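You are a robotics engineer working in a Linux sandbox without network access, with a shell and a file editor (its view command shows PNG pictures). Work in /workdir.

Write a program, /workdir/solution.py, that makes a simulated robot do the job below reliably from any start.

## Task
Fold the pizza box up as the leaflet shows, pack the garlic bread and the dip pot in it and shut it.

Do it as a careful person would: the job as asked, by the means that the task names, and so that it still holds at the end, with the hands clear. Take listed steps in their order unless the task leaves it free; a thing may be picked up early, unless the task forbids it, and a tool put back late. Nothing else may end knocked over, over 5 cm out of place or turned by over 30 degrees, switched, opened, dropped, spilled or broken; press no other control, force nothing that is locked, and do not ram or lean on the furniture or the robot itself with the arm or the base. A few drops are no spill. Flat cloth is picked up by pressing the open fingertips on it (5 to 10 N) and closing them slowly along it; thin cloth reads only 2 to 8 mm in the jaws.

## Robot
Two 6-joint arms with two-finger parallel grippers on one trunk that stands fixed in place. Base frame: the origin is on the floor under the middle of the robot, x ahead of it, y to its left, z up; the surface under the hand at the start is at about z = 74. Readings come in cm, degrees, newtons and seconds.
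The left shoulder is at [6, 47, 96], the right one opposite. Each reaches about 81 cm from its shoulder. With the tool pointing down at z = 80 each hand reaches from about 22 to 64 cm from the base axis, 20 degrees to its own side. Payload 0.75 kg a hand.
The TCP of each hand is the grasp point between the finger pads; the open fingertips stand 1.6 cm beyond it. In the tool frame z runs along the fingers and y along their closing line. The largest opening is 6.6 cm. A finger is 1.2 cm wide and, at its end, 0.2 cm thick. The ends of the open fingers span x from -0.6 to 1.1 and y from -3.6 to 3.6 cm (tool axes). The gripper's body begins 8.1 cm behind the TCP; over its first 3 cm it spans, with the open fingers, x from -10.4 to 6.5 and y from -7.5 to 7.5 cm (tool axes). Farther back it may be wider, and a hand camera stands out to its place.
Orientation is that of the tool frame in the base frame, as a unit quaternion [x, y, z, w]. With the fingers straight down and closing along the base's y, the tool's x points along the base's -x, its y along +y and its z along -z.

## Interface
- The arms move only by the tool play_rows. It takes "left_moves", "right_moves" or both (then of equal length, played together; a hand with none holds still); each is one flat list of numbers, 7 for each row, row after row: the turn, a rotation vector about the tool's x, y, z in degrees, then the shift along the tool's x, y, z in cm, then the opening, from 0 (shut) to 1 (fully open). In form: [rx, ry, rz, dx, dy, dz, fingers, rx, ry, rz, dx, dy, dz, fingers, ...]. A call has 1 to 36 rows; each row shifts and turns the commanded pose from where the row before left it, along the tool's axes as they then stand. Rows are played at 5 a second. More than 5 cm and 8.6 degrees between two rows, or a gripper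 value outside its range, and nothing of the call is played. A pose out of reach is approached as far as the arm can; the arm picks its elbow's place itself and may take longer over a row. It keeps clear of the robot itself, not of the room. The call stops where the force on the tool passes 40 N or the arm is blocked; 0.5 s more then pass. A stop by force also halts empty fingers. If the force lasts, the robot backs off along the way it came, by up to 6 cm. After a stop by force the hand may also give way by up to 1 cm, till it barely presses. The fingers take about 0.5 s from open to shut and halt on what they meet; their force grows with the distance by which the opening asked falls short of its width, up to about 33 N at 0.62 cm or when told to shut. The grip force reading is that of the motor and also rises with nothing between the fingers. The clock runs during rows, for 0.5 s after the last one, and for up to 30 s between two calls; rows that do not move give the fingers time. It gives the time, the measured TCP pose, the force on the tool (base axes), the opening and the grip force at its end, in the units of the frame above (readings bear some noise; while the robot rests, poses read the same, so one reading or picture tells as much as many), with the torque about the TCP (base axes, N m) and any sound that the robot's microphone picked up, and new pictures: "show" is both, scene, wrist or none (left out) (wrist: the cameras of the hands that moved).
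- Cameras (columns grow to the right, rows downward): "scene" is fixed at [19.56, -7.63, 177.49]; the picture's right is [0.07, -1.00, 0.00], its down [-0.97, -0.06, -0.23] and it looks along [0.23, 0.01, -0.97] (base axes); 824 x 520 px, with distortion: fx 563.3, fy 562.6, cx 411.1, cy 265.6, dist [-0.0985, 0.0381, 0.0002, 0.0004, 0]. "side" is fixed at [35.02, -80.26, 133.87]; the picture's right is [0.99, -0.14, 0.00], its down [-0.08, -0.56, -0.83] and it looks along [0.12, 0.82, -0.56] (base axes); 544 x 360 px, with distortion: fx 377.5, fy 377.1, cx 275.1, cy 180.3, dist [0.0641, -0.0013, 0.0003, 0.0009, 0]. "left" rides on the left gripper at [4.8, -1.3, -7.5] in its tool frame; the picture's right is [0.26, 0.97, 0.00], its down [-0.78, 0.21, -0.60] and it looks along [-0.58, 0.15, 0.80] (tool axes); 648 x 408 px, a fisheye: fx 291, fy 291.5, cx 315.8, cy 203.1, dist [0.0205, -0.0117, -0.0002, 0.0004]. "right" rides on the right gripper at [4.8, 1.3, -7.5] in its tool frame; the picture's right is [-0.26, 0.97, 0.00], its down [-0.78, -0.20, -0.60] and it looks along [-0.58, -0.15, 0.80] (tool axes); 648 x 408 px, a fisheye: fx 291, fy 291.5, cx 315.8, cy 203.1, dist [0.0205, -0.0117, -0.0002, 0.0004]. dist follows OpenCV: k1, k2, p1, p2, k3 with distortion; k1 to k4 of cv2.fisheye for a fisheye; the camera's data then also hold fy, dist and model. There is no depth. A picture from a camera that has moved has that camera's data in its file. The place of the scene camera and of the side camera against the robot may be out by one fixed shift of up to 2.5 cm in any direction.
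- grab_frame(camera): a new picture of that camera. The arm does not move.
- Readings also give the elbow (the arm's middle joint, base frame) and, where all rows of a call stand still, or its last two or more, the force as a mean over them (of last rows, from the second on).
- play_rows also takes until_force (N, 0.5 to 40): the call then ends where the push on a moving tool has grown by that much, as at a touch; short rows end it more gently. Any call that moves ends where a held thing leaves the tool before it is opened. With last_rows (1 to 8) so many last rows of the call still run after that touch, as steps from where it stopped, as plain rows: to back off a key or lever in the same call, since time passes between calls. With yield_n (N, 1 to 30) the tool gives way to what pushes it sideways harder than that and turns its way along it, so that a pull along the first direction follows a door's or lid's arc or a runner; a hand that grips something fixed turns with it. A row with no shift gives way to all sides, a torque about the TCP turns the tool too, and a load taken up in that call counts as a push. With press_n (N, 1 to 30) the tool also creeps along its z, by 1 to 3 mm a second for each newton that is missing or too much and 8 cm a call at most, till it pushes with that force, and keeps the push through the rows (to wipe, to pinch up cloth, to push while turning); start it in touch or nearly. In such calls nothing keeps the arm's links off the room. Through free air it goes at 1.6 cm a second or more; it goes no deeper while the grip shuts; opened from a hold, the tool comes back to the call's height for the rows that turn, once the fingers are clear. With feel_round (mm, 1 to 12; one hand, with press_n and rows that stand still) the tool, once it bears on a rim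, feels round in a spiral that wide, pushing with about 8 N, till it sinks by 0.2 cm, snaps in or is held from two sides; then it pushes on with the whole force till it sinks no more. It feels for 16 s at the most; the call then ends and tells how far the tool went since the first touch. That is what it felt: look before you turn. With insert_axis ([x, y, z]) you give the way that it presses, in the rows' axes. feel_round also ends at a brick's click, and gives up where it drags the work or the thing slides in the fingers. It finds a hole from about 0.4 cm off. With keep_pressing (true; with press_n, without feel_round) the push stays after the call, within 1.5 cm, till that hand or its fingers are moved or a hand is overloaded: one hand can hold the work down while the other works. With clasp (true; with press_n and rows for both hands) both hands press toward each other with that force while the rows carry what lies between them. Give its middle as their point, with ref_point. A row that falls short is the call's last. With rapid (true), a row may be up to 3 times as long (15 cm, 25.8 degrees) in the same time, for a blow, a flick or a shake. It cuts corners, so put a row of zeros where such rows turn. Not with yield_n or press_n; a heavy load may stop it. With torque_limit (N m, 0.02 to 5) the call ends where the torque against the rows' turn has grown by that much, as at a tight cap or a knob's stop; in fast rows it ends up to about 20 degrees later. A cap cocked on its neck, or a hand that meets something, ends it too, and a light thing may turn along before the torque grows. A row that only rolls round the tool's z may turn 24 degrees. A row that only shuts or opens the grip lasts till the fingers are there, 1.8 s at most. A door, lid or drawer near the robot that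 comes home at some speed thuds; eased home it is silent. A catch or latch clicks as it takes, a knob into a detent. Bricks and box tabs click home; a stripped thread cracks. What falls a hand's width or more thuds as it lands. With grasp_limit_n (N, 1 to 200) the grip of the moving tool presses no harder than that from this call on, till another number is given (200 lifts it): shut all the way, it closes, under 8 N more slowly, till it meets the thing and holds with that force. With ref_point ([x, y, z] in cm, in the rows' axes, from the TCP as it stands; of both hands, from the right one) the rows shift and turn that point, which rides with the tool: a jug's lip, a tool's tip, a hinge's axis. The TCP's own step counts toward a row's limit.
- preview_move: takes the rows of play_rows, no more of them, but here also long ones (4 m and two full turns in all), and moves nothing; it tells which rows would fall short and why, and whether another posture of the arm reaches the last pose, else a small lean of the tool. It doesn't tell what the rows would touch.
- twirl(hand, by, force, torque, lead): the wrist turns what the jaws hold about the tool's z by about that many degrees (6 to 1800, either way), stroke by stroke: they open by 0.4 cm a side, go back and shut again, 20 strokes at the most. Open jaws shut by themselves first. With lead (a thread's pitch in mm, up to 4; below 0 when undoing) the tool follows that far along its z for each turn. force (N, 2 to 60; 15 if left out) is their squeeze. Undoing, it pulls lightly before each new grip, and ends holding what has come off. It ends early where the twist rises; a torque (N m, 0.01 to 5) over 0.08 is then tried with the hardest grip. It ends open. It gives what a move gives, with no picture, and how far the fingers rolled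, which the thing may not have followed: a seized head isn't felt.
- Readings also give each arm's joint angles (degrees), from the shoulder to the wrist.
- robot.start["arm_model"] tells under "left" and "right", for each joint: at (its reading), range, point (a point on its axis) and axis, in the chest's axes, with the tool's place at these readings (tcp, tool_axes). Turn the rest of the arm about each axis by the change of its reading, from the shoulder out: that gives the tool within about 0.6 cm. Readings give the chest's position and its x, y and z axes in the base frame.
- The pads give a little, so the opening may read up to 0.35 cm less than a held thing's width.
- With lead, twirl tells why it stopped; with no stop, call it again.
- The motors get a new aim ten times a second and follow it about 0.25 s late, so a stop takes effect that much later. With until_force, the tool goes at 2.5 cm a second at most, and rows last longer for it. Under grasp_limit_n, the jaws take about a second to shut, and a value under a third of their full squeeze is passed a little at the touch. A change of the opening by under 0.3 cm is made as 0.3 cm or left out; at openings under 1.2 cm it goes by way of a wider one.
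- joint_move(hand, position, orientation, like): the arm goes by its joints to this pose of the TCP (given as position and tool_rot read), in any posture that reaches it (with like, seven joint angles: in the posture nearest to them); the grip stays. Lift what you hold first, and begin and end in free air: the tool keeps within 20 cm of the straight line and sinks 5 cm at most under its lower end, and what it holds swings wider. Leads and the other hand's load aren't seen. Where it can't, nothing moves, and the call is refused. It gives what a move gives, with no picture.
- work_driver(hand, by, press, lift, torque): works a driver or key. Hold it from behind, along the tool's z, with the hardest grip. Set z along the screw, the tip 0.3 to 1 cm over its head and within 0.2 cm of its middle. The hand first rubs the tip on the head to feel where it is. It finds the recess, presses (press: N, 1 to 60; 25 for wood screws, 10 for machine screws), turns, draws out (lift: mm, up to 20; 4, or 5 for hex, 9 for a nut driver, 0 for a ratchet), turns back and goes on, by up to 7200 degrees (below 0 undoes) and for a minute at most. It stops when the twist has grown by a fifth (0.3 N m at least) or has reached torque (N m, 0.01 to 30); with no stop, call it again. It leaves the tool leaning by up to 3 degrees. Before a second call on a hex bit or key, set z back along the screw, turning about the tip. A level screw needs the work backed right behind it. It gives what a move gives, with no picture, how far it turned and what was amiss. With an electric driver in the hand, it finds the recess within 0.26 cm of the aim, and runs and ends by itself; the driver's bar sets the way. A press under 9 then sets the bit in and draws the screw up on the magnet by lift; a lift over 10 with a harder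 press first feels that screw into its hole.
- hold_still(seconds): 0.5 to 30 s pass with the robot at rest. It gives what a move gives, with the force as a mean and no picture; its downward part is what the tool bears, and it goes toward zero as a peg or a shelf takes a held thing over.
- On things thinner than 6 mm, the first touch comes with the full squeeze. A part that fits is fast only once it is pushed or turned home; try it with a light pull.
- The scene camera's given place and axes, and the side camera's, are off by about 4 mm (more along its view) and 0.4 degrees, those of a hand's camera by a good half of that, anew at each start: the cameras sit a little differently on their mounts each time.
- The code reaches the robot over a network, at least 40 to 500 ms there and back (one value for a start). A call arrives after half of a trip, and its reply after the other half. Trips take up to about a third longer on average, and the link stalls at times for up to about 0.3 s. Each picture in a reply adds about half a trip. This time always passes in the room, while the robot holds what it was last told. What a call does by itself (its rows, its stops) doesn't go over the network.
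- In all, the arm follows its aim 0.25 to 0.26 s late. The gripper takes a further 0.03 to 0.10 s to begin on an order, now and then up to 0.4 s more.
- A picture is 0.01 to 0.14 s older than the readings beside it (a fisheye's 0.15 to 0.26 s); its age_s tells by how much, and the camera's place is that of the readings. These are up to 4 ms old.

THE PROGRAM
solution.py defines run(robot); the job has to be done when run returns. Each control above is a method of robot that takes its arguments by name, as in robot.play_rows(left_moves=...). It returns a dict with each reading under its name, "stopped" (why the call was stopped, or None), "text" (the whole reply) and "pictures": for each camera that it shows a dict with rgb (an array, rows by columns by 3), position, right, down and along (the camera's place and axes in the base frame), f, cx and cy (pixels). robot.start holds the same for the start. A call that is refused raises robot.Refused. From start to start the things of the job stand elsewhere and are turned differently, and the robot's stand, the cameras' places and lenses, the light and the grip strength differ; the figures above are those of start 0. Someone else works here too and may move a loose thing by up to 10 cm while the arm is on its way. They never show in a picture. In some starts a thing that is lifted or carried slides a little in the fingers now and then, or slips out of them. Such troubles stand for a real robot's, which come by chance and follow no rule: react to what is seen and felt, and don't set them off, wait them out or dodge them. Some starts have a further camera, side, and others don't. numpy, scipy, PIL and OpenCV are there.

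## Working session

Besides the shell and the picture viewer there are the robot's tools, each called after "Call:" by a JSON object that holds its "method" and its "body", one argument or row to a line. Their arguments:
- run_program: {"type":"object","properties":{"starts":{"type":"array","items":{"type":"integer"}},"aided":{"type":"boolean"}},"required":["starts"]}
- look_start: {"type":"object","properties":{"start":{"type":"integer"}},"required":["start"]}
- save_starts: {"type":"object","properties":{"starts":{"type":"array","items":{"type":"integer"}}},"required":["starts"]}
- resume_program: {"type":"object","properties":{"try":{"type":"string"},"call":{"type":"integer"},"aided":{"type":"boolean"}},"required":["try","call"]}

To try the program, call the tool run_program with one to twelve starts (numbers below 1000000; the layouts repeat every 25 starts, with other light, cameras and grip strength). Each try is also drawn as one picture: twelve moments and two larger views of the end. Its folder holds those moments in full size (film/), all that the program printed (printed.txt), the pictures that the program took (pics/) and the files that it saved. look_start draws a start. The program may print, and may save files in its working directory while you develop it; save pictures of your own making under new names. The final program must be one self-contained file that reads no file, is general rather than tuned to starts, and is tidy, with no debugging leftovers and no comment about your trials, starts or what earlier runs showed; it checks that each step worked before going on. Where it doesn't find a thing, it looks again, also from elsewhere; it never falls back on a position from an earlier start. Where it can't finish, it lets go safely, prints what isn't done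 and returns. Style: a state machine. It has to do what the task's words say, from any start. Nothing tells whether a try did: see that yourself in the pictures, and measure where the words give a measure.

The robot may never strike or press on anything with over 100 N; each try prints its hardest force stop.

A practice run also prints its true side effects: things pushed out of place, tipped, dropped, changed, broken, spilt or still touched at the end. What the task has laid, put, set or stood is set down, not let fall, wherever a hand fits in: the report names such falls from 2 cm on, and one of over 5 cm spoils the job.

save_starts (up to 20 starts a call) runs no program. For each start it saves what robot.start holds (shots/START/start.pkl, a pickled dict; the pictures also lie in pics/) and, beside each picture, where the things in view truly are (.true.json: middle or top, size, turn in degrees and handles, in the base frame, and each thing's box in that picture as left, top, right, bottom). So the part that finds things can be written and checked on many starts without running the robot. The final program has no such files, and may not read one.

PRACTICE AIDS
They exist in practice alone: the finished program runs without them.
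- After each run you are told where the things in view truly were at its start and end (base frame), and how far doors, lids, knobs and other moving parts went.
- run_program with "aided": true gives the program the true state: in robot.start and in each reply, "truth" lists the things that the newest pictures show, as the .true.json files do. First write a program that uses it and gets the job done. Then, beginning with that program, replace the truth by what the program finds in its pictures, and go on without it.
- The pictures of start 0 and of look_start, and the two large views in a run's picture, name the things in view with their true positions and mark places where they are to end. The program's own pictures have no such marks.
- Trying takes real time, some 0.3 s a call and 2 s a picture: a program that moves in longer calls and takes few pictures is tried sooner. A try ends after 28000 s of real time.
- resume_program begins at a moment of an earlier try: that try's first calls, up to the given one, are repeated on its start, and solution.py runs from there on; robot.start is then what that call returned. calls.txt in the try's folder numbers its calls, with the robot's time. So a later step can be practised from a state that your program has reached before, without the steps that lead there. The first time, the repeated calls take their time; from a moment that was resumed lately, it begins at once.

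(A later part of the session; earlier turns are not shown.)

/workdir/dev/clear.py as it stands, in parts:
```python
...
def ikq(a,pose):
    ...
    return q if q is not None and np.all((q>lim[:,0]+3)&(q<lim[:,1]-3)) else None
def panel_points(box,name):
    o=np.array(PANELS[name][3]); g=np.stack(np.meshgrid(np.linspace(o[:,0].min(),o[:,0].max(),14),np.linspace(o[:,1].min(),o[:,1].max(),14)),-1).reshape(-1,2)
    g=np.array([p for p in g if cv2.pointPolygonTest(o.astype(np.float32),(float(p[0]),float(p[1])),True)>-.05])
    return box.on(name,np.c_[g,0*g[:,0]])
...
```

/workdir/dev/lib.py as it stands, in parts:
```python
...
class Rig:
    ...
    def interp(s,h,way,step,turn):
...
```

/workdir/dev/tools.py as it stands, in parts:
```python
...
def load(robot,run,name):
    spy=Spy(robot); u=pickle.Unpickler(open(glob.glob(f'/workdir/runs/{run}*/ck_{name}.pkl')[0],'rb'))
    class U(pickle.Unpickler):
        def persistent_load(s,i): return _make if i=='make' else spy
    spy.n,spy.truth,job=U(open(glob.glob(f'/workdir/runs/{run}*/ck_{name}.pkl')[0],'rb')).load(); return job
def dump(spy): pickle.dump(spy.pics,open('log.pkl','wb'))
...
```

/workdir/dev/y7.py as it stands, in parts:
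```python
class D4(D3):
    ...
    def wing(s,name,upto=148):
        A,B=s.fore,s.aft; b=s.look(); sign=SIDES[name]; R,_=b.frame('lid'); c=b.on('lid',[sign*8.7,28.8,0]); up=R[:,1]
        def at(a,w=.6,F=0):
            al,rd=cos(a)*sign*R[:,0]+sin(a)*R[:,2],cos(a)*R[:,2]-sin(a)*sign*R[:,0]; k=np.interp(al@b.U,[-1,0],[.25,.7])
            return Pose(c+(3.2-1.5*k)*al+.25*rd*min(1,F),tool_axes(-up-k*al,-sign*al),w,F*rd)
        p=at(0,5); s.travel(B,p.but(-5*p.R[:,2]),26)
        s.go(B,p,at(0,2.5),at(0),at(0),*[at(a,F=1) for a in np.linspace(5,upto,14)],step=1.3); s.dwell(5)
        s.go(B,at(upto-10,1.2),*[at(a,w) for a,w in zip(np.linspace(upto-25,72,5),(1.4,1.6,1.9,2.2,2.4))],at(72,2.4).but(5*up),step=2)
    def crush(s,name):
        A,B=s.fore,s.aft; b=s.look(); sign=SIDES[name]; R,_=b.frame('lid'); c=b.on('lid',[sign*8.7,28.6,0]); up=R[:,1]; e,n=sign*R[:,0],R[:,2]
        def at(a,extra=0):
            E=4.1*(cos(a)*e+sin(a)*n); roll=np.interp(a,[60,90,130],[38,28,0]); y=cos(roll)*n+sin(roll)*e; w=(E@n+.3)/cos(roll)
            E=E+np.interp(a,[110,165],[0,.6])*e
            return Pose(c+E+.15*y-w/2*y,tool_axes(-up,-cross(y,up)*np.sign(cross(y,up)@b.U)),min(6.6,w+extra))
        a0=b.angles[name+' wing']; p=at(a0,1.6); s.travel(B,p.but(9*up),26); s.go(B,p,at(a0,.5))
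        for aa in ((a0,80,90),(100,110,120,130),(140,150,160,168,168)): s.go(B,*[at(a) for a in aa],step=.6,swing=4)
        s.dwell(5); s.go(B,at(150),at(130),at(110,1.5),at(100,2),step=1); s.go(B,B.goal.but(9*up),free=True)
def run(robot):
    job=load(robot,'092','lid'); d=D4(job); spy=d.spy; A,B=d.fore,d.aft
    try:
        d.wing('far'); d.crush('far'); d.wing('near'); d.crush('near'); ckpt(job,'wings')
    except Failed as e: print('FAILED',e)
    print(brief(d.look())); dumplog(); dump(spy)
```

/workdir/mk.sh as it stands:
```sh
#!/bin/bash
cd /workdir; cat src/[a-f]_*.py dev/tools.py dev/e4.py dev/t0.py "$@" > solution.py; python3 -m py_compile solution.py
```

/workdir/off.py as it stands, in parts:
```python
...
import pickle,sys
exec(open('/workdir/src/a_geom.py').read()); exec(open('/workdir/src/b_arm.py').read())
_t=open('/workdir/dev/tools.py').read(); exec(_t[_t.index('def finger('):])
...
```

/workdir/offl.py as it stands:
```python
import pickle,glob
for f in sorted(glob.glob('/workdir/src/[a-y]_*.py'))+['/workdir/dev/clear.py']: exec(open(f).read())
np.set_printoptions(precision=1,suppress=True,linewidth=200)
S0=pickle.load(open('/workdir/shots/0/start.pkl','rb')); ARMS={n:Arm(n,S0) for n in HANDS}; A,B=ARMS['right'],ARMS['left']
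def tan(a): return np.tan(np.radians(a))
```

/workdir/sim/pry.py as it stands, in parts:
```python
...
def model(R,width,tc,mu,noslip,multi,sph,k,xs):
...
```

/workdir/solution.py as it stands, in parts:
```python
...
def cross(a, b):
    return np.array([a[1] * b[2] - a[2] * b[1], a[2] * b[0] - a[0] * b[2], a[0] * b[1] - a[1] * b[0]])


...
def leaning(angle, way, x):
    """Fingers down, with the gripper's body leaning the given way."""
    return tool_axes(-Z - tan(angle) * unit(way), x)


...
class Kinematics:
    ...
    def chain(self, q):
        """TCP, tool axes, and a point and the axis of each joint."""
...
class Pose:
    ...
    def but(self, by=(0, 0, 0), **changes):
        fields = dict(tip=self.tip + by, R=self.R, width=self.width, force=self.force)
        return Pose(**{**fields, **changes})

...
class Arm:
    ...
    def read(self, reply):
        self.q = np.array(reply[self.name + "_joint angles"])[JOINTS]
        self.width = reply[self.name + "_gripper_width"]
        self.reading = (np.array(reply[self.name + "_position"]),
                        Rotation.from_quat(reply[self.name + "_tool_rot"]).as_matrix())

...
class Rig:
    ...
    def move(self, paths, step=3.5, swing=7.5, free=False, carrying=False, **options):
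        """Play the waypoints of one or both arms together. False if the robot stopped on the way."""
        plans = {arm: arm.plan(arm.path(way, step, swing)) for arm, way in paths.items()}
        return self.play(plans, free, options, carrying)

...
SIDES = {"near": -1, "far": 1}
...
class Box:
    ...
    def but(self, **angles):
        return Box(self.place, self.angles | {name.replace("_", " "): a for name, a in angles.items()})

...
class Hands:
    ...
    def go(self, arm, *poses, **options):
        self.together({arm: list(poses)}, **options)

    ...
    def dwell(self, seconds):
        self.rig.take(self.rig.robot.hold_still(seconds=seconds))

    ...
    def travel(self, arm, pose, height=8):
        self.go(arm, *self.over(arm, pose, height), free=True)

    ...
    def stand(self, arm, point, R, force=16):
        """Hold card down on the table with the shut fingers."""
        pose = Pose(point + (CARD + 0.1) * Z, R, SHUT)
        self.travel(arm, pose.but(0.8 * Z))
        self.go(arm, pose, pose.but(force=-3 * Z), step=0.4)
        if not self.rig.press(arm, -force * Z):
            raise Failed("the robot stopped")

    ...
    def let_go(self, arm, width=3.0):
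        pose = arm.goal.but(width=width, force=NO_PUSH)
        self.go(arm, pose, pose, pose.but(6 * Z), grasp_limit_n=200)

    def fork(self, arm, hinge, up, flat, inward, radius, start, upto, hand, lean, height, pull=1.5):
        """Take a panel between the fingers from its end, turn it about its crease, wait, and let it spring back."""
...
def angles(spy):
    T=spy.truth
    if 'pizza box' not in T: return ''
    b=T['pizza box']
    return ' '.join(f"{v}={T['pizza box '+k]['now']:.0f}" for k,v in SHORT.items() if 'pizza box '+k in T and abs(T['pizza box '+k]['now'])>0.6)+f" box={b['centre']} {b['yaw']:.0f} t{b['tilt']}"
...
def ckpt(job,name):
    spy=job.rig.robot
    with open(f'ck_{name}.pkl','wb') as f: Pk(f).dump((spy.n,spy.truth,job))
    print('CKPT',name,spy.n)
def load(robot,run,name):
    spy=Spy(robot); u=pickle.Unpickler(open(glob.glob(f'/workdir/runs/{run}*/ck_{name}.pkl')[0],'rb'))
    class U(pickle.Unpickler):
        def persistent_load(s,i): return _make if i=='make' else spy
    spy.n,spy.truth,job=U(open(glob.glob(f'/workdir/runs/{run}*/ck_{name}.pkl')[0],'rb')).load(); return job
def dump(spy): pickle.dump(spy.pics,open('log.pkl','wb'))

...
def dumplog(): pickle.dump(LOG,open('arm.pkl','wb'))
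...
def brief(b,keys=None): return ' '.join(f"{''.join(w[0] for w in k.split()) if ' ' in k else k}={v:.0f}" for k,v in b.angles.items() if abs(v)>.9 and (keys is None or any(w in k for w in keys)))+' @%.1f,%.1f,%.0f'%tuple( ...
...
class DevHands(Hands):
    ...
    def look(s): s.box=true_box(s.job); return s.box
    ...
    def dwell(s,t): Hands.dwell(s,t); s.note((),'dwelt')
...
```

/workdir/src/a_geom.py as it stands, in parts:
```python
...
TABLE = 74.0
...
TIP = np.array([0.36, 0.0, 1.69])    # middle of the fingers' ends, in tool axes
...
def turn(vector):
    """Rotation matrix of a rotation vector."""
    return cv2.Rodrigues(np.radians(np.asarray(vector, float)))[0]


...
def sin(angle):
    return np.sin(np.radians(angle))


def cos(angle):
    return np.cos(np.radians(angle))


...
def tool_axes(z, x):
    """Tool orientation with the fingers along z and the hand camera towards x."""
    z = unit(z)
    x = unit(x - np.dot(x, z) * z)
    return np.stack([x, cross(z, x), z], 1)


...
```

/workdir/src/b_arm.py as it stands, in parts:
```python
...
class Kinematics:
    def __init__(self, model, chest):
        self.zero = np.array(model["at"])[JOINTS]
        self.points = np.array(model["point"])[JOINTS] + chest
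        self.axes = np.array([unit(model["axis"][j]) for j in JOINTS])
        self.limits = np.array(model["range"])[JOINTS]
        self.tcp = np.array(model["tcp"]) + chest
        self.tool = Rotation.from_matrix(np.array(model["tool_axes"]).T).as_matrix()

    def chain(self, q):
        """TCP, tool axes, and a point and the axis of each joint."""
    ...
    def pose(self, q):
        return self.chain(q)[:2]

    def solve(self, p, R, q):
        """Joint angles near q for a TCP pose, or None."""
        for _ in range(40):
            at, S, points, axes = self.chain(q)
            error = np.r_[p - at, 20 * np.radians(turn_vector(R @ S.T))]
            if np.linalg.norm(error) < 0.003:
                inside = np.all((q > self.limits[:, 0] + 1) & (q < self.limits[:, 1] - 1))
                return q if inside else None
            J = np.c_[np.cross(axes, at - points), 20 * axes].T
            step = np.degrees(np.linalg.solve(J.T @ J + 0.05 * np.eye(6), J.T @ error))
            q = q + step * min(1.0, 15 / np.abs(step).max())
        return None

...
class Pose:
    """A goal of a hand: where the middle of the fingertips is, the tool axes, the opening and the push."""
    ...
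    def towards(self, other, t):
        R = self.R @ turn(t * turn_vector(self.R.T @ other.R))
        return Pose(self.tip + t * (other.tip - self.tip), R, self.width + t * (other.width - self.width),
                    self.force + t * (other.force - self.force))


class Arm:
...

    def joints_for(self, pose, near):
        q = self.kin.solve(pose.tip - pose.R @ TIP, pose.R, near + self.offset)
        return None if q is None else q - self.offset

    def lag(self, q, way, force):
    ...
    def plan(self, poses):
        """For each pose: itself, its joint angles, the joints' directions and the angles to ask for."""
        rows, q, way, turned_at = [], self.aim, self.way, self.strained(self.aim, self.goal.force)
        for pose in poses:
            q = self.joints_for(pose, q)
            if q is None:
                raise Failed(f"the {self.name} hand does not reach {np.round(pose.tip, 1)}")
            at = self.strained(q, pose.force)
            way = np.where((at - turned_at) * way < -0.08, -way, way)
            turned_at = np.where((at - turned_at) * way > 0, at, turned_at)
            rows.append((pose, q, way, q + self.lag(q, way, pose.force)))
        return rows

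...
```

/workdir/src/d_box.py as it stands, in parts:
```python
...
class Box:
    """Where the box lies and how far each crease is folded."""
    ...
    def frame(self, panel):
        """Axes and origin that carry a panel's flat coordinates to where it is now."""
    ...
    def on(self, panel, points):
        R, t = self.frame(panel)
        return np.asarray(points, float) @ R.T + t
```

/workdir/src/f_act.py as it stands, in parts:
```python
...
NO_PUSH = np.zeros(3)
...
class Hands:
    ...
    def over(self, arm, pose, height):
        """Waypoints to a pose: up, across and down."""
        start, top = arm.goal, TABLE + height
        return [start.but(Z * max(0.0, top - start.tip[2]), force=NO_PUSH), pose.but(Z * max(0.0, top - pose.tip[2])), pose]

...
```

Call:
{"method": "resume_program", "body": {
  "try": "092_start1",
  "call": 219,
  "aided": true
}}

```text
start 1: the program ran to its end; ended at 488 s after 1 calls; force stops 0; side effects: pizza box is still touched; picture: runs/093_start1/film.png
truly, at the start (base frame, cm): pizza box middle [38.6, -1.4, 74.1], turned 7.0 degrees; garlic bread middle [56.6, 39.3, 75.2], turned 115.0 degrees; pizza box inside top [38.5, -1.2, 74.3], turned 7.0 degrees; dip pot middle [41.4, -38.5, 75.1], turned 73.0 degrees; pizza box back wall middle [37.0, 10.6, 74.1], turned to -0.0 degrees (shut 90.0, open 0.0); pizza box left back ear middle [25.5, 9.0, 74.1], turned to 0.0 degrees (shut 90.0, open 0.0); pizza box lid middle [35.5, 22.1, 74.1], turned to 0.0 degrees (shut 90.0, open 0.0); pizza box left lid wing middle [24.9, 21.1, 74.1], turned to 0.0 degrees (shut 90.0, open 0.0); pizza box right back ear middle [48.5, 12.1, 74.1], turned to 0.0 degrees (shut 90.0, open 0.0); pizza box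 left side middle [27.0, -2.9, 74.1], turned to 0.0 degrees (shut 90.0, open 0.0); pizza box left front ear middle [28.7, -15.1, 74.1], turned to -0.0 degrees (shut 90.0, open 0.0); pizza box right lid wing middle [46.0, 23.8, 74.1], turned to 0.0 degrees (shut 90.0, open 0.0); pizza box front wall middle [40.1, -13.4, 74.1], turned to -0.0 degrees (shut 90.0, open 0.0); pizza box wall top middle [40.5, -16.2, 74.1], turned to -0.0 degrees (shut 90.0, open 0.0); pizza box inner wall middle [40.9, -18.9, 74.1], turned to 0.0 degrees (shut 90.0, open 0.0); pizza box right side middle [50.1, 0.1, 74.1], turned to 0.0 degrees (shut 90.0, open 0.0)
truly, at the end (base frame, cm): pizza box middle [34.6, 4.8, 74.1], turned 0.0 degrees; garlic bread middle [56.6, 39.3, 75.2], turned 115.0 degrees; pizza box inside top [34.6, 5.0, 74.3], turned 0.0 degrees; dip pot middle [41.4, -38.5, 75.1], turned 73.0 degrees; pizza box left side middle [25.4, 4.8, 76.6], turned to 90.3 degrees (shut 90.0, open 0.0); pizza box right side middle [43.7, 4.9, 76.6], turned to 90.0 degrees (shut 90.0, open 0.0); pizza box inner wall middle [34.6, -4.1, 76.7], turned to 92.9 degrees (shut 90.0, open 0.0); pizza box front wall middle [34.6, -4.8, 76.6], turned to 89.4 degrees (shut 90.0, open 0.0); pizza box wall top middle [34.6, -4.5, 79.1], turned to 86.3 degrees (shut 90.0, open 0.0); pizza box right lid wing middle [45.1, 25.6, 83.3], turned to 0.1 degrees (shut 90.0, open 0.0); pizza box left back ear middle [28.1, 14.3, 76.6], turned to 85.9 degrees (shut 90.0, open 0.0); pizza box right back ear middle [40.9, 14.4, 76.6], turned to 85.5 degrees (shut 90.0, open 0.0); pizza box back wall middle [34.5, 16.5, 75.5], turned to 34.1 degrees (shut 90.0, open 0.0); pizza box left front ear middle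 [28.4, -4.5, 76.6], turned to 89.6 degrees (shut 90.0, open 0.0); pizza box right front ear middle [40.9, -4.5, 76.6], turned to 89.6 degrees (shut 90.0, open 0.0); pizza box lid flap middle [34.4, 33.4, 90.7], turned to 1.5 degrees (shut 90.0, open 0.0)
truly, parts that move: pizza box back wall turns from 90 (shut) to 0 (open) degrees: -0 at the start, -0 to 83 on the way, 34.1 at the end; pizza box left back ear turns from 90 (shut) to 0 (open) degrees: 0 at the start, 0 to 89.2 on the way, 85.9 at the end; pizza box lid turns from 90 (shut) to 0 (open) degrees: 0 at the start, 0 to 25.2 on the way, 8.6 at the end; pizza box left lid wing turns from 90 (shut) to 0 (open) degrees: 0 at the start, 0 to 0.1 on the way, 0.1 at the end; pizza box right back ear turns from 90 (shut) to 0 (open) degrees: 0 at the start, 0 to 89.2 on the way, 85.5 at the end; pizza box left side turns from 90 (shut) to 0 (open) degrees: 0 at the start, 0 to 90.6 on the way, 90.3 at the end; pizza box left front ear turns from 90 (shut) to 0 (open) degrees: -0 at the start, -0 to 89.6 on the way, 89.6 at the end; pizza box right lid wing turns from 90 (shut) to 0 (open) degrees: 0 at the start, 0 to 0.1 on the way, 0.1 at the end
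220 wing l[ 0.1  0.3 -0.1] F7 d56p110 w5.0 front=89 top=86 inner=93 back=34 lid=9 ns=90 nfe=90 nbe=86 fs=90 ffe=90 fbe=86 @34.9,4.4,0
FAILED the left hand does not reach [41.1 27.8 87.5]
front=89 top=86 inner=93 back=34 lid=9 flap=2 ns=90 nfe=90 nbe=86 fs=90 ffe=90 fbe=86 @34.9,4.4,0
```

```bash
cd /workdir; sed -i 's/np.interp(al@b.U,\[-1,0\],\[.25,.7\])/np.interp(al@b.U,[-1,0,1],[.25,.7,.3])/' dev/y7.py; ./mk.sh dev/y4.py dev/y5.py dev/y6.py dev/y7.py
```

```text
(no output)
```

Call:
{"method": "resume_program", "body": {
  "try": "092_start1",
  "call": 219,
  "aided": true
}}

```text
start 1: the program ran to its end; ended at 488 s after 1 calls; force stops 0; side effects: pizza box is still touched; picture: runs/094_start1/film.png
truly, at the start (base frame, cm): pizza box middle [38.6, -1.4, 74.1], turned 7.0 degrees; garlic bread middle [56.6, 39.3, 75.2], turned 115.0 degrees; pizza box inside top [38.5, -1.2, 74.3], turned 7.0 degrees; dip pot middle [41.4, -38.5, 75.1], turned 73.0 degrees; pizza box back wall middle [37.0, 10.6, 74.1], turned to -0.0 degrees (shut 90.0, open 0.0); pizza box left back ear middle [25.5, 9.0, 74.1], turned to 0.0 degrees (shut 90.0, open 0.0); pizza box lid middle [35.5, 22.1, 74.1], turned to 0.0 degrees (shut 90.0, open 0.0); pizza box left lid wing middle [24.9, 21.1, 74.1], turned to 0.0 degrees (shut 90.0, open 0.0); pizza box right back ear middle [48.5, 12.1, 74.1], turned to 0.0 degrees (shut 90.0, open 0.0); pizza box left side middle [27.0, -2.9, 74.1], turned to 0.0 degrees (shut 90.0, open 0.0); pizza box left front ear middle [28.7, -15.1, 74.1], turned to -0.0 degrees (shut 90.0, open 0.0); pizza box right lid wing middle [46.0, 23.8, 74.1], turned to 0.0 degrees (shut 90.0, open 0.0); pizza box front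 wall middle [40.1, -13.4, 74.1], turned to -0.0 degrees (shut 90.0, open 0.0); pizza box wall top middle [40.5, -16.2, 74.1], turned to -0.0 degrees (shut 90.0, open 0.0); pizza box inner wall middle [40.9, -18.9, 74.1], turned to 0.0 degrees (shut 90.0, open 0.0); pizza box right side middle [50.1, 0.1, 74.1], turned to 0.0 degrees (shut 90.0, open 0.0)
truly, at the end (base frame, cm): pizza box middle [34.6, 4.8, 74.1], turned 0.0 degrees; garlic bread middle [56.6, 39.3, 75.2], turned 115.0 degrees; pizza box inside top [34.6, 5.0, 74.3], turned 0.0 degrees; dip pot middle [41.4, -38.5, 75.1], turned 73.0 degrees; pizza box left side middle [25.4, 4.8, 76.6], turned to 90.3 degrees (shut 90.0, open 0.0); pizza box right side middle [43.7, 4.9, 76.6], turned to 90.0 degrees (shut 90.0, open 0.0); pizza box inner wall middle [34.6, -4.1, 76.7], turned to 92.9 degrees (shut 90.0, open 0.0); pizza box front wall middle [34.6, -4.8, 76.6], turned to 89.4 degrees (shut 90.0, open 0.0); pizza box wall top middle [34.6, -4.5, 79.1], turned to 86.3 degrees (shut 90.0, open 0.0); pizza box left back ear middle [28.1, 14.3, 76.6], turned to 85.9 degrees (shut 90.0, open 0.0); pizza box right back ear middle [40.9, 14.4, 76.6], turned to 85.5 degrees (shut 90.0, open 0.0); pizza box back wall middle [34.5, 16.5, 75.5], turned to 34.1 degrees (shut 90.0, open 0.0); pizza box right lid wing middle [45.1, 25.6, 83.3], turned to 0.1 degrees (shut 90.0, open 0.0); pizza box left front ear middle [28.4, -4.5, 76.6], turned to 89.6 degrees (shut 90.0, open 0.0); pizza box right front ear middle [40.9, -4.5, 76.6], turned to 89.6 degrees (shut 90.0, open 0.0); pizza box lid flap middle [34.4, 33.4, 90.7], turned to 1.5 degrees (shut 90.0, open 0.0)
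truly, parts that move: pizza box back wall turns from 90 (shut) to 0 (open) degrees: -0 at the start, -0 to 34.1 on the way, 34.1 at the end; pizza box left back ear turns from 90 (shut) to 0 (open) degrees: 0 at the start, 0 to 85.9 on the way, 85.9 at the end; pizza box lid turns from 90 (shut) to 0 (open) degrees: 0 at the start, 0 to 8.6 on the way, 8.6 at the end; pizza box left lid wing turns from 90 (shut) to 0 (open) degrees: 0 at the start, 0 to 0 on the way, 0 at the end; pizza box right back ear turns from 90 (shut) to 0 (open) degrees: 0 at the start, 0 to 85.5 on the way, 85.5 at the end; pizza box left side turns from 90 (shut) to 0 (open) degrees: 0 at the start, 0 to 90.3 on the way, 90.3 at the end; pizza box left front ear turns from 90 (shut) to 0 (open) degrees: -0 at the start, -0 to 89.6 on the way, 89.6 at the end; pizza box right lid wing turns from 90 (shut) to 0 (open) degrees: 0 at the start, 0 to 0.1 on the way, 0.1 at the end
220 wing l[ 0.1  0.3 -0.1] F6 d49p88 w5.0 front=89 top=86 inner=93 back=34 lid=9 ns=90 nfe=90 nbe=86 fs=90 ffe=90 fbe=86 @34.9,4.4,0
FAILED the left hand does not reach [41.1 27.8 87.5]
front=89 top=86 inner=93 back=34 lid=9 flap=2 ns=90 nfe=90 nbe=86 fs=90 ffe=90 fbe=86 @34.9,4.4,0
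```

```bash
cd /workdir; cat > dry.py <<'E'
"""Dry run of solution.py: kinematics only, truth frozen. Prints the worst joint figures of each move."""
import sys,os,pickle,types,glob,numpy as np
os.makedirs('/tmp/dry',exist_ok=True); os.chdir('/tmp/dry')
ns={'__name__':'solution'}; exec(compile(open('/workdir/solution.py').read(),'solution.py','exec'),ns); exec(open('/workdir/dev/clear.py').read(),ns)
def play(s,plans,free,options,carrying=False):
    f=sys._getframe(1)
    while f.f_code.co_name in('move','go','together','travel'): f=f.f_back
    out=[]
    for a,plan in plans.items():
        Q=np.array([a.aim]+[r[1] for r in plan]); d=[]
        for q in Q[1:]:
            p,R,pts,ax=a.kin.chain(q); d.append(np.linalg.norm(p-20*R[:,2]-pts[1]))
        o=[x for x in s.arms.values() if x is not a][0]; gap=min(ns['dist'](ns['cloud'](r[0]),(plans[o][min(i,len(plans[o])-1)][0] if o in plans else o.goal)) for i,r in list(enumerate(plan))[::-2])
        c=np.concatenate([ns['cloud'](r[0]) for r in plan[::-2]]); low=c[c[:,2]<85]
        bad=max(d)>55.5 or Q[1:,4].min()<22 or Q[1:,4].max()>104 or gap<2 or (len(low) and low[:,0].min()<18.5) or np.abs(np.diff(Q,axis=0)).max()>25
        if bad or len(sys.argv)>1: out.append(f"{a.name[0]} d{min(d):.0f}-{max(d):.0f} p{Q[1:,4].min():.0f}-{Q[1:,4].max():.0f} r{Q[1:,5].min():.0f}..{Q[1:,5].max():.0f} dq{np.abs(np.diff(Q,axis=0)).max():.0f} gap{gap:.1f} xmin{low[:,0].min() if len(low) else 99:.0f} zmin{c[:,2].min():.0f}"+(' !!' if bad else ''))
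        a.goal,a.aim,a.way,a.sent=plan[-1]; a.q=a.aim; a.width=a.goal.width
    if out: print('  ',f.f_code.co_name,f.f_lineno,*out)
    return True
ns['Rig'].play=play; ns['Hands'].dwell=lambda s,t:None
if 'DevHands' in ns: ns['DevHands'].note=lambda *a,**k:None; ns['DevHands'].snap=lambda *a:None
if 'D3' in ns: ns['D3'].g=lambda *a,**k:None
ns['ckpt']=ns['dump']=ns['dumplog']=lambda *a:None
class R:
    start={}; Refused=Exception
ns['run'](R())
E
sed -i 's/np.interp(al@b.U,\[-1,0,1\],\[.25,.7,.3\])/np.interp(al@b.U,[-.8,0,1],[.15,.7,.3])/' dev/y7.py; ./mk.sh dev/y4.py dev/y5.py dev/y6.py dev/y7.py; python3 dry.py v
```

```text
   wing 989 l d35-52 p73-99 r-20..-9 dq13 gap26.1 xmin99 zmin88
FAILED the left hand does not reach [40.9 27.7 87.6]
front=89 top=86 inner=93 back=34 lid=9 flap=2 ns=90 nfe=90 nbe=86 fs=90 ffe=90 fbe=86 @34.9,4.4,0
```

```bash
cd /workdir; cat > o10.py <<'E'
exec(open('offl.py').read())
print(B.kin.limits)
for place in ([35,4,0],[40,0,0],[40,0,12],[40,0,-12]):
  b=Box(place,{'back':34,'lid':9}); R,_=b.frame('lid'); print(place)
  for sign in (1,-1):
    for k in (0,.3,.7):
      o=[]
      for a in (0,45,90,120,148):
        along=cos(a)*sign*R[:,0]+sin(a)*R[:,2]; p=b.on('lid',[sign*8.7,28.6,0])+2.5*along
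        q=ikq(B,Pose(p,tool_axes(-R[:,1]-along*k,-sign*along),.6)); o.append('   none     ' if q is None else '%4.0f%4.0f%4.0f'%tuple(q[3:]))
      print(sign,k,' |'.join(o))
E
python3 o10.py
```

```text
[[-175.  175.]
 [-104.   70.]
 [   2.  178.]
 [-175.  175.]
 [-105.  126.]
 [-175.  175.]]
[35, 4, 0]
1 0   57  61 -30 |  57  60 -72 |  58  59-118 |  59  58-150 |   none     
1 0.3   47  80 -21 |  38  72 -56 |  36  55 -96 |  44  43-132 |   none     
1 0.7   43 102 -15 |  25  89 -44 |  13  59 -72 |  11  34 -94 |  54  10-161
-1 0   70  50 -46 |  69  50   4 |  68  50  51 |  67  51  80 |  67  51 106
-1 0.3   98  36 -63 |  58  28  30 |  42  43  85 |  43  53 108 |  47  61 126
-1 0.7   -0 -33  62 | -21  20 126 |  13  48 120 |  24  64 128 |  33  75 138
[40, 0, 0]
1 0   55  62 -21 |  55  61 -64 |  56  59-110 |  57  58-142 |   none     
1 0.3   48  83 -13 |  38  76 -48 |  34  58 -89 |  40  44-124 |  57  36-168
1 0.7   47 110  -2 |  26  98 -37 |  12  65 -69 |   8  38 -90 |  35  12-140
-1 0   73  47 -41 |  71  47   8 |  69  48  56 |  69  48  86 |  69  49 112
-1 0.3  105  32 -64 |  59  26  31 |  41  43  89 |  43  53 113 |  47  61 132
-1 0.7   -5 -34  64 | -17  17 119 |  12  50 121 |  24  67 131 |  34  78 143
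[40, 0, 12]
1 0   66  49 -27 |  65  48 -68 |  66  46-112 |  68  45-144 |   none     
1 0.3   54  69 -18 |  42  62 -47 |  37  46 -82 |  42  32-114 |  66  22-164
1 0.7   49  90 -11 |  29  82 -34 |  11  57 -56 |  -3  33 -65 | -42   9 -47
-1 0   99  31 -43 |  93  30   9 |  89  31  57 |  88  33  86 |  88  34 111
-1 0.3   -6 -19  79 |  28   9  87 |  38  29 112 |  48  40 126 |  57  48 138
-1 0.7 -121  41-142 | -43  30 168 |   8  46 145 |  27  58 146 |  42  66 150
[40, 0, -12]
1 0   49  77 -15 |  49  76 -59 |  49  74-106 |  50  72-139 |  51  71-169
1 0.3    none      |  35  96 -45 |  32  72 -93 |  37  58-129 |  50  49-169
1 0.7    none      |   none      |  12  76 -79 |  15  46-107 |  45  24-161
-1 0   58  60 -41 |  57  60   8 |  57  61  55 |  56  62  85 |  56  62 113
-1 0.3   78  46 -57 |  54  41  17 |  38  55  76 |  37  66 105 |  40  74 128
-1 0.7  121  39 -92 |  28  20  51 |  14  56 101 |  19  76 120 |  27  90 137
```

```bash
cd /workdir; sed -i 's/tool_axes(-up-k\*al,-sign\*al)/tool_axes(-up-k*al,al)/; s/\[-.8,0,1\],\[.15,.7,.3\]/[-.8,0,1],[.25,.7,.3]/' dev/y7.py; ./mk.sh dev/y4.py dev/y5.py dev/y6.py dev/y7.py; python3 dry.py v
```

```text
   wing 989 l d35-51 p73-99 r-13..170 dq8 gap26.0 xmin99 zmin88
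   wing 990 l d32-48 p39-86 r0..159 dq12 gap18.1 xmin47 zmin85
   wing 991 l d33-45 p39-75 r9..112 dq14 gap18.3 xmin99 zmin88
   crush 998 l d44-49 p74-89 r12..115 dq9 gap24.2 xmin99 zmin92
   crush 998 l d42-43 p63-70 r8..11 dq4 gap22.8 xmin99 zmin86
   crush 999 l d38-42 p59-63 r-3..8 dq4 gap19.3 xmin99 zmin86
   crush 999 l d36-37 p59-59 r-33..-7 dq4 gap18.9 xmin99 zmin86
   crush 999 l d35-36 p58-58 r-36..-34 dq1 gap19.1 xmin99 zmin87
   crush 1000 l d35-37 p58-59 r-34..-11 dq7 gap18.8 xmin99 zmin85
   crush 1000 l d37-39 p63-72 r-9..-6 dq5 gap21.6 xmin99 zmin88
   wing 989 l d14-41 p54-79 r-42..2 dq13 gap25.9 xmin99 zmin88
   wing 990 l d14-31 p29-64 r-59..127 dq15 gap18.1 xmin21 zmin85
   wing 991 l d24-31 p35-63 r91..125 dq9 gap18.3 xmin99 zmin88
   crush 998 l d20-30 p54-87 r-75..98 dq12 gap24.2 xmin99 zmin92
   crush 998 l d17-19 p51-66 r-85..-76 dq9 gap22.4 xmin99 zmin86
   crush 999 l d17-23 p51-52 r-85..-68 dq3 gap19.1 xmin99 zmin86
   crush 999 l d23-24 p52-53 r-64..-41 dq3 gap18.7 xmin99 zmin86
   crush 999 l d24-25 p53-53 r-44..-42 dq1 gap19.0 xmin99 zmin87
   crush 1000 l d23-25 p52-53 r-61..-41 dq7 gap18.6 xmin99 zmin86
   crush 1000 l d24-26 p58-71 r-57..-53 dq7 gap21.4 xmin99 zmin88
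front=89 top=86 inner=93 back=34 lid=9 flap=2 ns=90 nfe=90 nbe=86 fs=90 ffe=90 fbe=86 @34.9,4.4,0
```

Call:
{"method": "resume_program", "body": {
  "try": "092_start1",
  "call": 219,
  "aided": true
}}

```text
start 1: the program ran to its end; ended at 533 s after 13 calls; force stops 0; side effects: pizza box is still touched; picture: runs/095_start1/film.png
truly, at the start (base frame, cm): pizza box middle [38.6, -1.4, 74.1], turned 7.0 degrees; garlic bread middle [56.6, 39.3, 75.2], turned 115.0 degrees; pizza box inside top [38.5, -1.2, 74.3], turned 7.0 degrees; dip pot middle [41.4, -38.5, 75.1], turned 73.0 degrees; pizza box back wall middle [37.0, 10.6, 74.1], turned to -0.0 degrees (shut 90.0, open 0.0); pizza box left back ear middle [25.5, 9.0, 74.1], turned to 0.0 degrees (shut 90.0, open 0.0); pizza box lid middle [35.5, 22.1, 74.1], turned to 0.0 degrees (shut 90.0, open 0.0); pizza box left lid wing middle [24.9, 21.1, 74.1], turned to 0.0 degrees (shut 90.0, open 0.0); pizza box right back ear middle [48.5, 12.1, 74.1], turned to 0.0 degrees (shut 90.0, open 0.0); pizza box left side middle [27.0, -2.9, 74.1], turned to 0.0 degrees (shut 90.0, open 0.0); pizza box left front ear middle [28.7, -15.1, 74.1], turned to -0.0 degrees (shut 90.0, open 0.0); pizza box right lid wing middle [46.0, 23.8, 74.1], turned to 0.0 degrees (shut 90.0, open 0.0); pizza box front wall middle [40.1, -13.4, 74.1], turned to -0.0 degrees (shut 90.0, open 0.0); pizza box wall top middle [40.5, -16.2, 74.1], turned to -0.0 degrees (shut 90.0, open 0.0); pizza box inner wall middle [40.9, -18.9, 74.1], turned to 0.0 degrees (shut 90.0, open 0.0); pizza box right side middle [50.1, 0.1, 74.1], turned to 0.0 degrees (shut 90.0, open 0.0)
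truly, at the end (base frame, cm): pizza box middle [34.3, 5.0, 74.1], turned 2.0 degrees; garlic bread middle [56.6, 39.3, 75.2], turned 115.0 degrees; pizza box inside top [34.3, 5.2, 74.3], turned 2.0 degrees; dip pot middle [41.4, -38.5, 75.1], turned 73.0 degrees; pizza box left side middle [25.2, 4.6, 76.6], turned to 90.3 degrees (shut 90.0, open 0.0); pizza box right side middle [43.5, 5.4, 76.6], turned to 89.9 degrees (shut 90.0, open 0.0); pizza box inner wall middle [34.7, -3.9, 76.7], turned to 92.9 degrees (shut 90.0, open 0.0); pizza box front wall middle [34.7, -4.7, 76.6], turned to 89.4 degrees (shut 90.0, open 0.0); pizza box wall top middle [34.7, -4.3, 79.1], turned to 86.3 degrees (shut 90.0, open 0.0); pizza box left back ear middle [27.5, 14.3, 76.6], turned to 85.4 degrees (shut 90.0, open 0.0); pizza box right back ear middle [40.3, 14.9, 76.6], turned to 84.0 degrees (shut 90.0, open 0.0); pizza box back wall middle [33.8, 16.9, 75.2], turned to 26.0 degrees (shut 90.0, open 0.0); pizza box left front ear middle [28.5, -4.6, 76.6], turned to 89.6 degrees (shut 90.0, open 0.0); pizza box right front ear middle [41.0, -4.1, 76.6], turned to 89.6 degrees (shut 90.0, open 0.0); pizza box lid flap middle [33.0, 36.0, 87.5], turned to 1.3 degrees (shut 90.0, open 0.0); pizza box left lid wing middle [22.8, 26.5, 81.5], turned to 0.1 degrees (shut 90.0, open 0.0)
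truly, parts that move: pizza box back wall turns from 90 (shut) to 0 (open) degrees: -0 at the start, -0 to 34.1 on the way, 26 at the end; pizza box left back ear turns from 90 (shut) to 0 (open) degrees: 0 at the start, 0 to 85.9 on the way, 85.4 at the end; pizza box lid turns from 90 (shut) to 0 (open) degrees: 0 at the start, 0 to 13.1 on the way, 7.4 at the end; pizza box left lid wing turns from 90 (shut) to 0 (open) degrees: 0 at the start, 0 to 0.1 on the way, 0.1 at the end; pizza box right back ear turns from 90 (shut) to 0 (open) degrees: 0 at the start, 0 to 85.5 on the way, 84 at the end; pizza box left side turns from 90 (shut) to 0 (open) degrees: 0 at the start, 0 to 90.3 on the way, 90.3 at the end; pizza box left front ear turns from 90 (shut) to 0 (open) degrees: -0 at the start, -0 to 89.6 on the way, 89.6 at the end; pizza box right lid wing turns from 90 (shut) to 0 (open) degrees: 0 at the start, 0 to 155.7 on the way, 81.3 at the end
221 wing l[ 0.4  0.6 -0.1] F7 d32p41 w0.8 front=89 top=86 inner=93 back=34 lid=4 flap=-13 ns=90 nfe=90 nbe=86 fs=90 ffe=90 fbe=85 fw=122 @34.8,4.5,1
222 dwelt  @34.8,4.5,1
223 wing l[ 0.1 -0.1  0.2] F9 d45p75 w2.3 back=29 flap=1 fw=70 @34.8,4.5,1
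225 crush l[ 0.1  0.2 -0.1] F5 d37p65 w5.6  @34.8,4.5,1
226 crush l[0.5 0.2 0.1] F19 d36p64 w4.9 lid=7 fw=82 @34.7,4.6,1
227 crush l[0.4 0.2 0.3] F15 d35p64 w3.8 back=27 fw=117 @34.7,4.6,2
228 crush l[0.5 0.4 0.2] F9 d34p64 w3.4 back=20 lid=13 fw=127 @34.6,4.6,2
229 dwelt back=23 lid=11 fw=156 @34.6,4.6,2
230 crush l[ 0.2  0.3 -0. ] F12 d36p65 w6.6 back=26 lid=7 fw=81 @34.6,4.6,2
   TEXT 232 left hand out of reach, approached as far as the arm can: row 13 (row 13: the arm would meet the robot's body; short by 2.5 cm and 0.0 degrees)
FAILED a pose is out of reach
front=89 top=86 inner=93 back=26 lid=7 flap=1 ns=90 nfe=90 nbe=85 fs=90 ffe=90 fbe=84 fw=81 @34.6,4.6,2
```

```bash
cd /workdir
python3 - <<'E'
s=open('dev/y7.py').read()
s=s[:s.index("    def crush(")]+'''    def crush(s,name):
        A,B=s.fore,s.aft; b=s.look(); sign=SIDES[name]; R,_=b.frame('lid'); c=b.on('lid',[sign*8.7,28.6,0]); up=R[:,1]; e,n=sign*R[:,0],R[:,2]
        def at(a,extra=0,F=0):
            E=4.1*(cos(a)*e+sin(a)*n); roll=np.interp(a,[60,90,130],[38,28,0]); y=cos(roll)*n+sin(roll)*e; w=(E@n+.3)/cos(roll)
            E=E+np.interp(a,[100,130,165],[0,-.3,.3])*e
            return Pose(c+E+.15*y-w/2*y,tool_axes(-up,-cross(y,up)*np.sign(cross(y,up)@b.U)),min(6.6,w+extra),-F*e)
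        a0=b.angles[name+' wing']; p=at(a0,1.6); s.travel(B,p.but(9*up),24); s.go(B,p,at(a0,.5))
        for aa in ((a0,80,90),(100,110,120,130),(140,150,160,170,170)): s.go(B,*[at(a,0,3) for a in aa],step=.6,swing=4)
        s.dwell(7); s.go(B,at(160),at(150),at(140),at(130),at(120,.5),at(110,1),at(105,1.3),step=1); s.go(B,B.goal.but(9*up),free=True)
    def haul(s,place):
        A=s.fore; b=s.look()
        def at(b,w): return Pose(b.at(0,-9.3,2),leaning(12,-b.V,-b.U),w)
        s.travel(A,at(b,4)); s.go(A,at(b,2),at(b,0),at(b,0))
        s.go(A,*[at(Box(b.place+t*(np.array(place)-b.place)),0) for t in np.linspace(0,1,5)],step=2,swing=5,free=True); s.let_go(A)
    def flap(s,upto=100):
        A,B=s.fore,s.aft; b=s.look(); R,_=b.frame('lid'); c=b.on('lid',[0,32.87,0]); up,n=R[:,1],R[:,2]
        def at(a,w=.6):
            al=cos(a)*up+sin(a)*n; return Pose(c+1.2*al,tool_axes(-al,-b.U),w)
        p=at(0,5); s.travel(B,p.but(5*up),24); s.go(B,p,at(0,2.5),at(0),at(0),*[at(a) for a in np.linspace(7,upto,12)],step=1.3); s.dwell(3)
        s.go(B,at(upto-10,1.2),at(70,2),at(55,2.5),at(55,2.5).but(5*(cos(55)*up+sin(55)*n)),step=2)
    def crush_flap(s):
        A,B=s.fore,s.aft; b=s.look(); R,_=b.frame('lid'); c=b.on('lid',[0,32.87,0]); up,n=R[:,1],R[:,2]
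        def at(a,F=0,back=.15):
            E=3.2*(cos(a)*up+sin(a)*n)+.15*(sin(a)*up-cos(a)*n); w=E@n+back
            return Pose(c+E-w/2*n,tool_axes(-up,-b.U),w,-F*up)
        a0=b.angles['flap']; p=at(a0,0,.8); s.travel(B,p.but(5*up),24); s.go(B,p.but(.8*up))
        for aa in ((a0,a0+10,80,90),(100,110,120,130),(140,150,160,170,170)): s.go(B,*[at(a,3) for a in aa],step=.6)
        s.dwell(7); s.go(B,*[at(a) for a in (160,150,135,120,105,95)],step=1); s.go(B,B.goal.but(5*up),free=True)
def run(robot):
    job=load(robot,'092','lid'); d=D4(job); spy=d.spy; A,B=d.fore,d.aft
    try:
        d.haul([39,-1,0]); b=d.look(); d.stand(A,b.at(0,4),leaning(25,-b.V,-b.U),14)
        d.wing('far'); d.crush('far'); d.wing('near'); d.crush('near'); ckpt(job,'wings'); d.flap(); d.crush_flap(); ckpt(job,'flap')
    except Failed as e: print('FAILED',e)
    print(brief(d.look())); dumplog(); dump(spy)
'''
open('dev/y7.py','w').write(s)
s=open('dry.py').read()
s=s.replace("class R:","""if os.environ.get('BOX'):
    pl,an=eval(os.environ['BOX']); tb=ns['true_box']; ns['true_box']=lambda job:ns['Box'](pl or tb(job).place,tb(job).angles|an)
class R:""")
open('dry.py','w').write(s)
E
./mk.sh dev/y4.py dev/y5.py dev/y6.py dev/y7.py; BOX="[39,-1,0],{}" python3 dry.py
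```

```text
FAILED the left hand does not reach [ 51.9  26.7 100. ]
front=89 top=86 inner=93 back=34 lid=9 flap=2 ns=90 nfe=90 nbe=86 fs=90 ffe=90 fbe=86 @39.0,-1.0,0
```

```bash
cd /workdir; sed -i 's/\[-.8,0,1\],\[.25,.7,.3\]/[-.8,0,1],[.25,.7,.12]/; s/p.but(-5\*p.R\[:,2\]),26)/p.but(-5*p.R[:,2]),22)/; s/haul(\[39,-1,0\])/haul([38.5,-1,3])/' dev/y7.py;  ./mk.sh dev/y4.py dev/y5.py dev/y6.py dev/y7.py; BOX="[38.5,-1,3],{'far wing':70,'near wing':70,'flap':55}" python3 dry.py v
```

```text
   haul 1004 r d47-53 p41-53 r32..46 dq5 gap25.9 xmin32 zmin78
   haul 1004 r d47-47 p45-45 r32..32 dq0 gap40.1 xmin33 zmin78
   haul 1005 r d47-47 p45-45 r32..32 dq0 gap40.1 xmin33 zmin78
   let_go 755 r d47-47 p45-53 r32..34 dq4 gap38.8 xmin33 zmin78
   stand 684 r d47-53 p43-53 r32..36 dq6 gap28.0 xmin32 zmin77
   stand 685 r d53-53 p42-43 r31..32 dq0 gap30.4 xmin32 zmin76
   press 316 r d53-53 p42-42 r31..31 dq0 gap30.6 xmin32 zmin76
FAILED the left hand does not reach [48.1 28.  96. ]
front=89 top=86 inner=93 back=34 lid=9 flap=55 ns=90 nfe=90 nbe=86 nw=70 fs=90 ffe=90 fbe=86 fw=70 @38.5,-1.0,3
```

```bash
cd /workdir; cat > o10.py <<'E'
exec(open('offl.py').read())
np.set_printoptions(precision=3)
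for a in (A,B):
    k=a.kin; p,R,pts,ax=k.chain(np.zeros(6)); print(a.name,p,R,pts,ax,sep='\n')
E
python3 o10.py
```

```text
right
[ 11.943 -47.004 175.972]
[[ 1.    -0.001 -0.001]
 [ 0.001  1.    -0.   ]
 [ 0.001  0.     1.   ]]
[[  6.    -47.     91.2  ]
 [  6.    -47.     96.   ]
 [ 11.952 -46.995 126.002]
 [ 11.951 -47.001 146.004]
 [ 11.951 -47.    156.001]
 [ 11.948 -47.006 166.472]]
[[ 0.  0.  1.]
 [-0.  1.  0.]
 [-0.  1. -0.]
 [-0. -0.  1.]
 [-0.  1.  0.]
 [-0. -0.  1.]]
left
[ 11.929  47.009 175.966]
[[ 1.     0.001 -0.001]
 [-0.001  1.     0.   ]
 [ 0.001  0.     1.   ]]
[[  6.     47.     91.19 ]
 [  6.     47.     96.   ]
 [ 11.953  47.005 125.997]
 [ 11.945  46.998 145.996]
 [ 11.946  47.002 155.994]
 [ 11.937  47.004 166.465]]
[[ 0.  0. -1.]
 [-0.  1.  0.]
 [-0.  1. -0.]
 [ 0.  0. -1.]
 [ 0.  1. -0.]
 [ 0.  0. -1.]]
```

```bash
cd /workdir; python3 - <<'E'
s=open('src/b_arm.py').read()
s=s.replace('''        self.tool = Rotation.from_matrix(np.array(model["tool_axes"]).T).as_matrix()
''','''        self.tool = Rotation.from_matrix(np.array(model["tool_axes"]).T).as_matrix()
        self.upright = self.chain(np.zeros(6))
''')
s=s.replace('''    def solve(self, p, R, q):
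        """Joint angles near q for a TCP pose, or None."""
        for _ in range(40):
''','''    def posture(self, p, R):
        """Joint angles for a TCP pose with the elbow up and the wrist bent down, and the arm's stretch."""
        tcp, _, points, axes = self.upright
        upper, lower = points[2] - points[1], points[4] - points[2]
        a, b = np.linalg.norm(upper), np.linalg.norm(lower)
        wrist = p - np.linalg.norm(tcp - points[4]) * R[:, 2] - points[1]
        stretch, crook = np.linalg.norm(wrist), np.arctan2(upper[0], upper[2])
        bend = np.arccos(np.clip((stretch ** 2 - a * a - b * b) / (2 * a * b), -1, 1))
        rise = np.arccos(wrist[2] / stretch) - np.arctan2(b * np.sin(bend), a + b * np.cos(bend))
        yaw, shoulder, elbow = np.degrees([np.arctan2(wrist[1], wrist[0]), rise - crook, bend + crook])
        S = (turn(Z * yaw) @ turn(Y * (shoulder + elbow))).T @ R
        hand = np.degrees([np.arctan2(S[1, 2], S[0, 2]), np.arccos(np.clip(S[2, 2], -1, 1)), np.arctan2(S[2, 1], -S[2, 0])])
        return np.r_[yaw, shoulder, elbow, hand] * np.sign(axes.sum(1)), stretch

    def solve(self, p, R):
        """Exact joint angles for a TCP pose, or None."""
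        q, _ = self.posture(p, R)
        for _ in range(12):
''')
s=s.replace('''    def joints_for(self, pose, near):
        q = self.kin.solve(pose.tip - pose.R @ TIP, pose.R, near + self.offset)
        return None if q is None else q - self.offset
''','''    def posture(self, pose):
        return self.kin.posture(pose.tip - pose.R @ TIP, pose.R)

    def joints_for(self, pose):
        q = self.kin.solve(pose.tip - pose.R @ TIP, pose.R)
        return None if q is None else q - self.offset

    def across(self, start, end):
        """Waypoints on a straight line, with the tool turning the way its joints allow."""
        first, last = self.posture(start)[0], self.posture(end)[0]
        n = 1 + int(np.abs(last - first).max() / 30)
        return [start.towards(end, i / n).but(R=self.kin.pose(first + i / n * (last - first))[1]) for i in range(1, n)] + [end]
''')
s=s.replace('''            q = self.joints_for(pose, q)
            if q is None:''','''            before, q = q, self.joints_for(pose)
            if q is None or np.abs(q - before).max() > 60:''')
open('src/b_arm.py','w').write(s)
s=open('src/f_act.py').read()
s=s.replace('''        start, top = arm.goal, TABLE + height
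        return [start.but(Z * max(0.0, top - start.tip[2]), force=NO_PUSH), pose.but(Z * max(0.0, top - pose.tip[2])), pose]''','''        start, end = (p.but(Z * max(0.0, TABLE + height - p.tip[2]), force=NO_PUSH) for p in (arm.goal, pose))
        return [start, *arm.across(start, end), pose]''')
open('src/f_act.py','w').write(s)
s=open('dev/tools.py').read()
s=s.replace(""".load(); return job""",""".load()
    for a in job.rig.arms.values(): a.kin.upright=a.kin.chain(np.zeros(6))
    return job""")
open('dev/tools.py','w').write(s)
s=open('dev/clear.py').read()
s=s[:s.index("def ikq")]+"def ikq(a,pose): return a.kin.solve(pose.tip-pose.R@TIP,pose.R)\n"+s[s.index("def panel_points"):]
open('dev/clear.py','w').write(s)
E
cat > o10.py <<'E'
exec(open('offl.py').read())
np.set_printoptions(precision=2)
for a in (A,B):
  for i in range(3):
    q=np.random.uniform([-60,-30,40,-80,20,-170],[60,60,130,80,110,170]); print(q,a.kin.posture(*a.kin.pose(q))[0]-q)
E
python3 o10.py; ./mk.sh dev/y4.py dev/y5.py dev/y6.py dev/y7.py; BOX="[38.5,-1,3],{'far wing':70,'near wing':70,'flap':55}" python3 dry.py v
```

```text
[  7.96 -21.95  73.04  38.22  78.37 -22.57] [-0.01 -0.02  0.04  0.04 -0.06  0.02]
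[  21.58   16.44  124.2     0.95   47.93 -155.13] [-0.02  0.02 -0.03  0.02  0.04  0.02]
[  53.07   31.28   59.68    0.17   34.49 -126.07] [-0.02  0.01 -0.03  0.09  0.04 -0.03]
[ 28.2   54.19 120.   -50.51  21.62 -36.14] [-0.01  0.   -0.04  0.14 -0.02 -0.1 ]
[ -1.39 -24.6   91.97 -15.4   86.34 115.06] [ 0.02  0.01 -0.03 -0.04  0.03  0.06]
[ -6.65  -3.96 116.47  60.81  91.1   16.76] [-0.   -0.    0.   -0.01 -0.04  0.04]
   haul 1031 r d47-53 p41-53 r32..46 dq5 gap25.9 xmin32 zmin78
   haul 1031 r d47-47 p45-45 r32..32 dq0 gap40.1 xmin33 zmin78
   haul 1032 r d47-47 p45-45 r32..32 dq0 gap40.1 xmin33 zmin78
   let_go 780 r d47-47 p45-53 r32..34 dq4 gap38.8 xmin33 zmin78
   stand 709 r d47-53 p43-53 r32..36 dq6 gap28.0 xmin32 zmin77
   stand 710 r d53-53 p42-43 r31..32 dq0 gap30.4 xmin32 zmin76
   press 341 r d53-53 p42-42 r31..31 dq0 gap30.6 xmin32 zmin76
   wing 1016 l d34-47 p70-77 r-15..169 dq7 gap23.3 xmin99 zmin88
   wing 1017 l d35-48 p34-70 r10..161 dq12 gap16.0 xmin50 zmin85
   wing 1018 l d36-48 p35-73 r19..119 dq14 gap16.0 xmin99 zmin88
   crush 1025 l d41-50 p66-83 r15..121 dq9 gap23.9 xmin99 zmin92
   crush 1025 l d41-41 p55-62 r11..14 dq4 gap17.9 xmin99 zmin86
   crush 1026 l d40-41 p54-55 r4..11 dq4 gap17.1 xmin99 zmin86
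   crush 1026 l d38-40 p53-54 r-26..0 dq4 gap16.5 xmin99 zmin86
   crush 1026 l d37-38 p52-53 r-29..-27 dq1 gap16.7 xmin99 zmin87
   crush 1027 l d37-39 p52-54 r-29..-7 dq8 gap16.5 xmin99 zmin86
   crush 1027 l d39-40 p57-65 r-6..-3 dq4 gap19.3 xmin99 zmin88
   wing 1016 l d16-40 p32-67 r-37..0 dq19 gap24.0 xmin99 zmin88
   wing 1017 l d16-34 p20-53 r-64..128 dq18 gap16.2 xmin23 zmin85 !!
   wing 1018 l d28-34 p32-53 r107..127 dq7 gap16.1 xmin99 zmin88
   crush 1025 l d25-32 p48-65 r-57..112 dq9 gap24.0 xmin99 zmin92
   crush 1025 l d25-25 p43-53 r-69..-60 dq7 gap17.9 xmin99 zmin86
   crush 1026 l d25-26 p43-43 r-69..-62 dq4 gap17.2 xmin99 zmin86
   crush 1026 l d26-28 p44-45 r-58..-35 dq3 gap16.5 xmin99 zmin86
   crush 1026 l d28-28 p45-46 r-38..-35 dq1 gap16.7 xmin99 zmin87
   crush 1027 l d27-28 p44-46 r-51..-35 dq7 gap16.5 xmin99 zmin86
   crush 1027 l d26-27 p48-59 r-47..-40 dq7 gap19.3 xmin99 zmin88
   flap 1037 l d28-35 p62-70 r-36..-18 dq5 gap25.9 xmin99 zmin92
   flap 1037 l d32-51 p52-110 r-30..55 dq11 gap6.8 xmin99 zmin89 !!
   flap 1038 l d43-50 p72-105 r42..55 dq6 gap8.6 xmin99 zmin90 !!
   crush_flap 1044 l d33-46 p66-85 r-24..41 dq8 gap20.5 xmin99 zmin94
   crush_flap 1044 l d33-33 p59-62 r-27..-25 dq4 gap23.4 xmin99 zmin91
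   crush_flap 1045 l d33-33 p55-58 r-27..-27 dq1 gap20.7 xmin99 zmin90
   crush_flap 1045 l d32-33 p52-54 r-30..-28 dq1 gap18.9 xmin99 zmin88
   crush_flap 1045 l d32-32 p50-51 r-33..-30 dq1 gap18.5 xmin99 zmin87
   crush_flap 1046 l d32-33 p51-54 r-32..-27 dq1 gap18.5 xmin99 zmin88
   crush_flap 1046 l d33-33 p58-62 r-26..-24 dq4 gap25.2 xmin99 zmin93
front=89 top=86 inner=93 back=34 lid=9 flap=55 ns=90 nfe=90 nbe=86 nw=70 fs=90 ffe=90 fbe=86 fw=70 @38.5,-1.0,3
```

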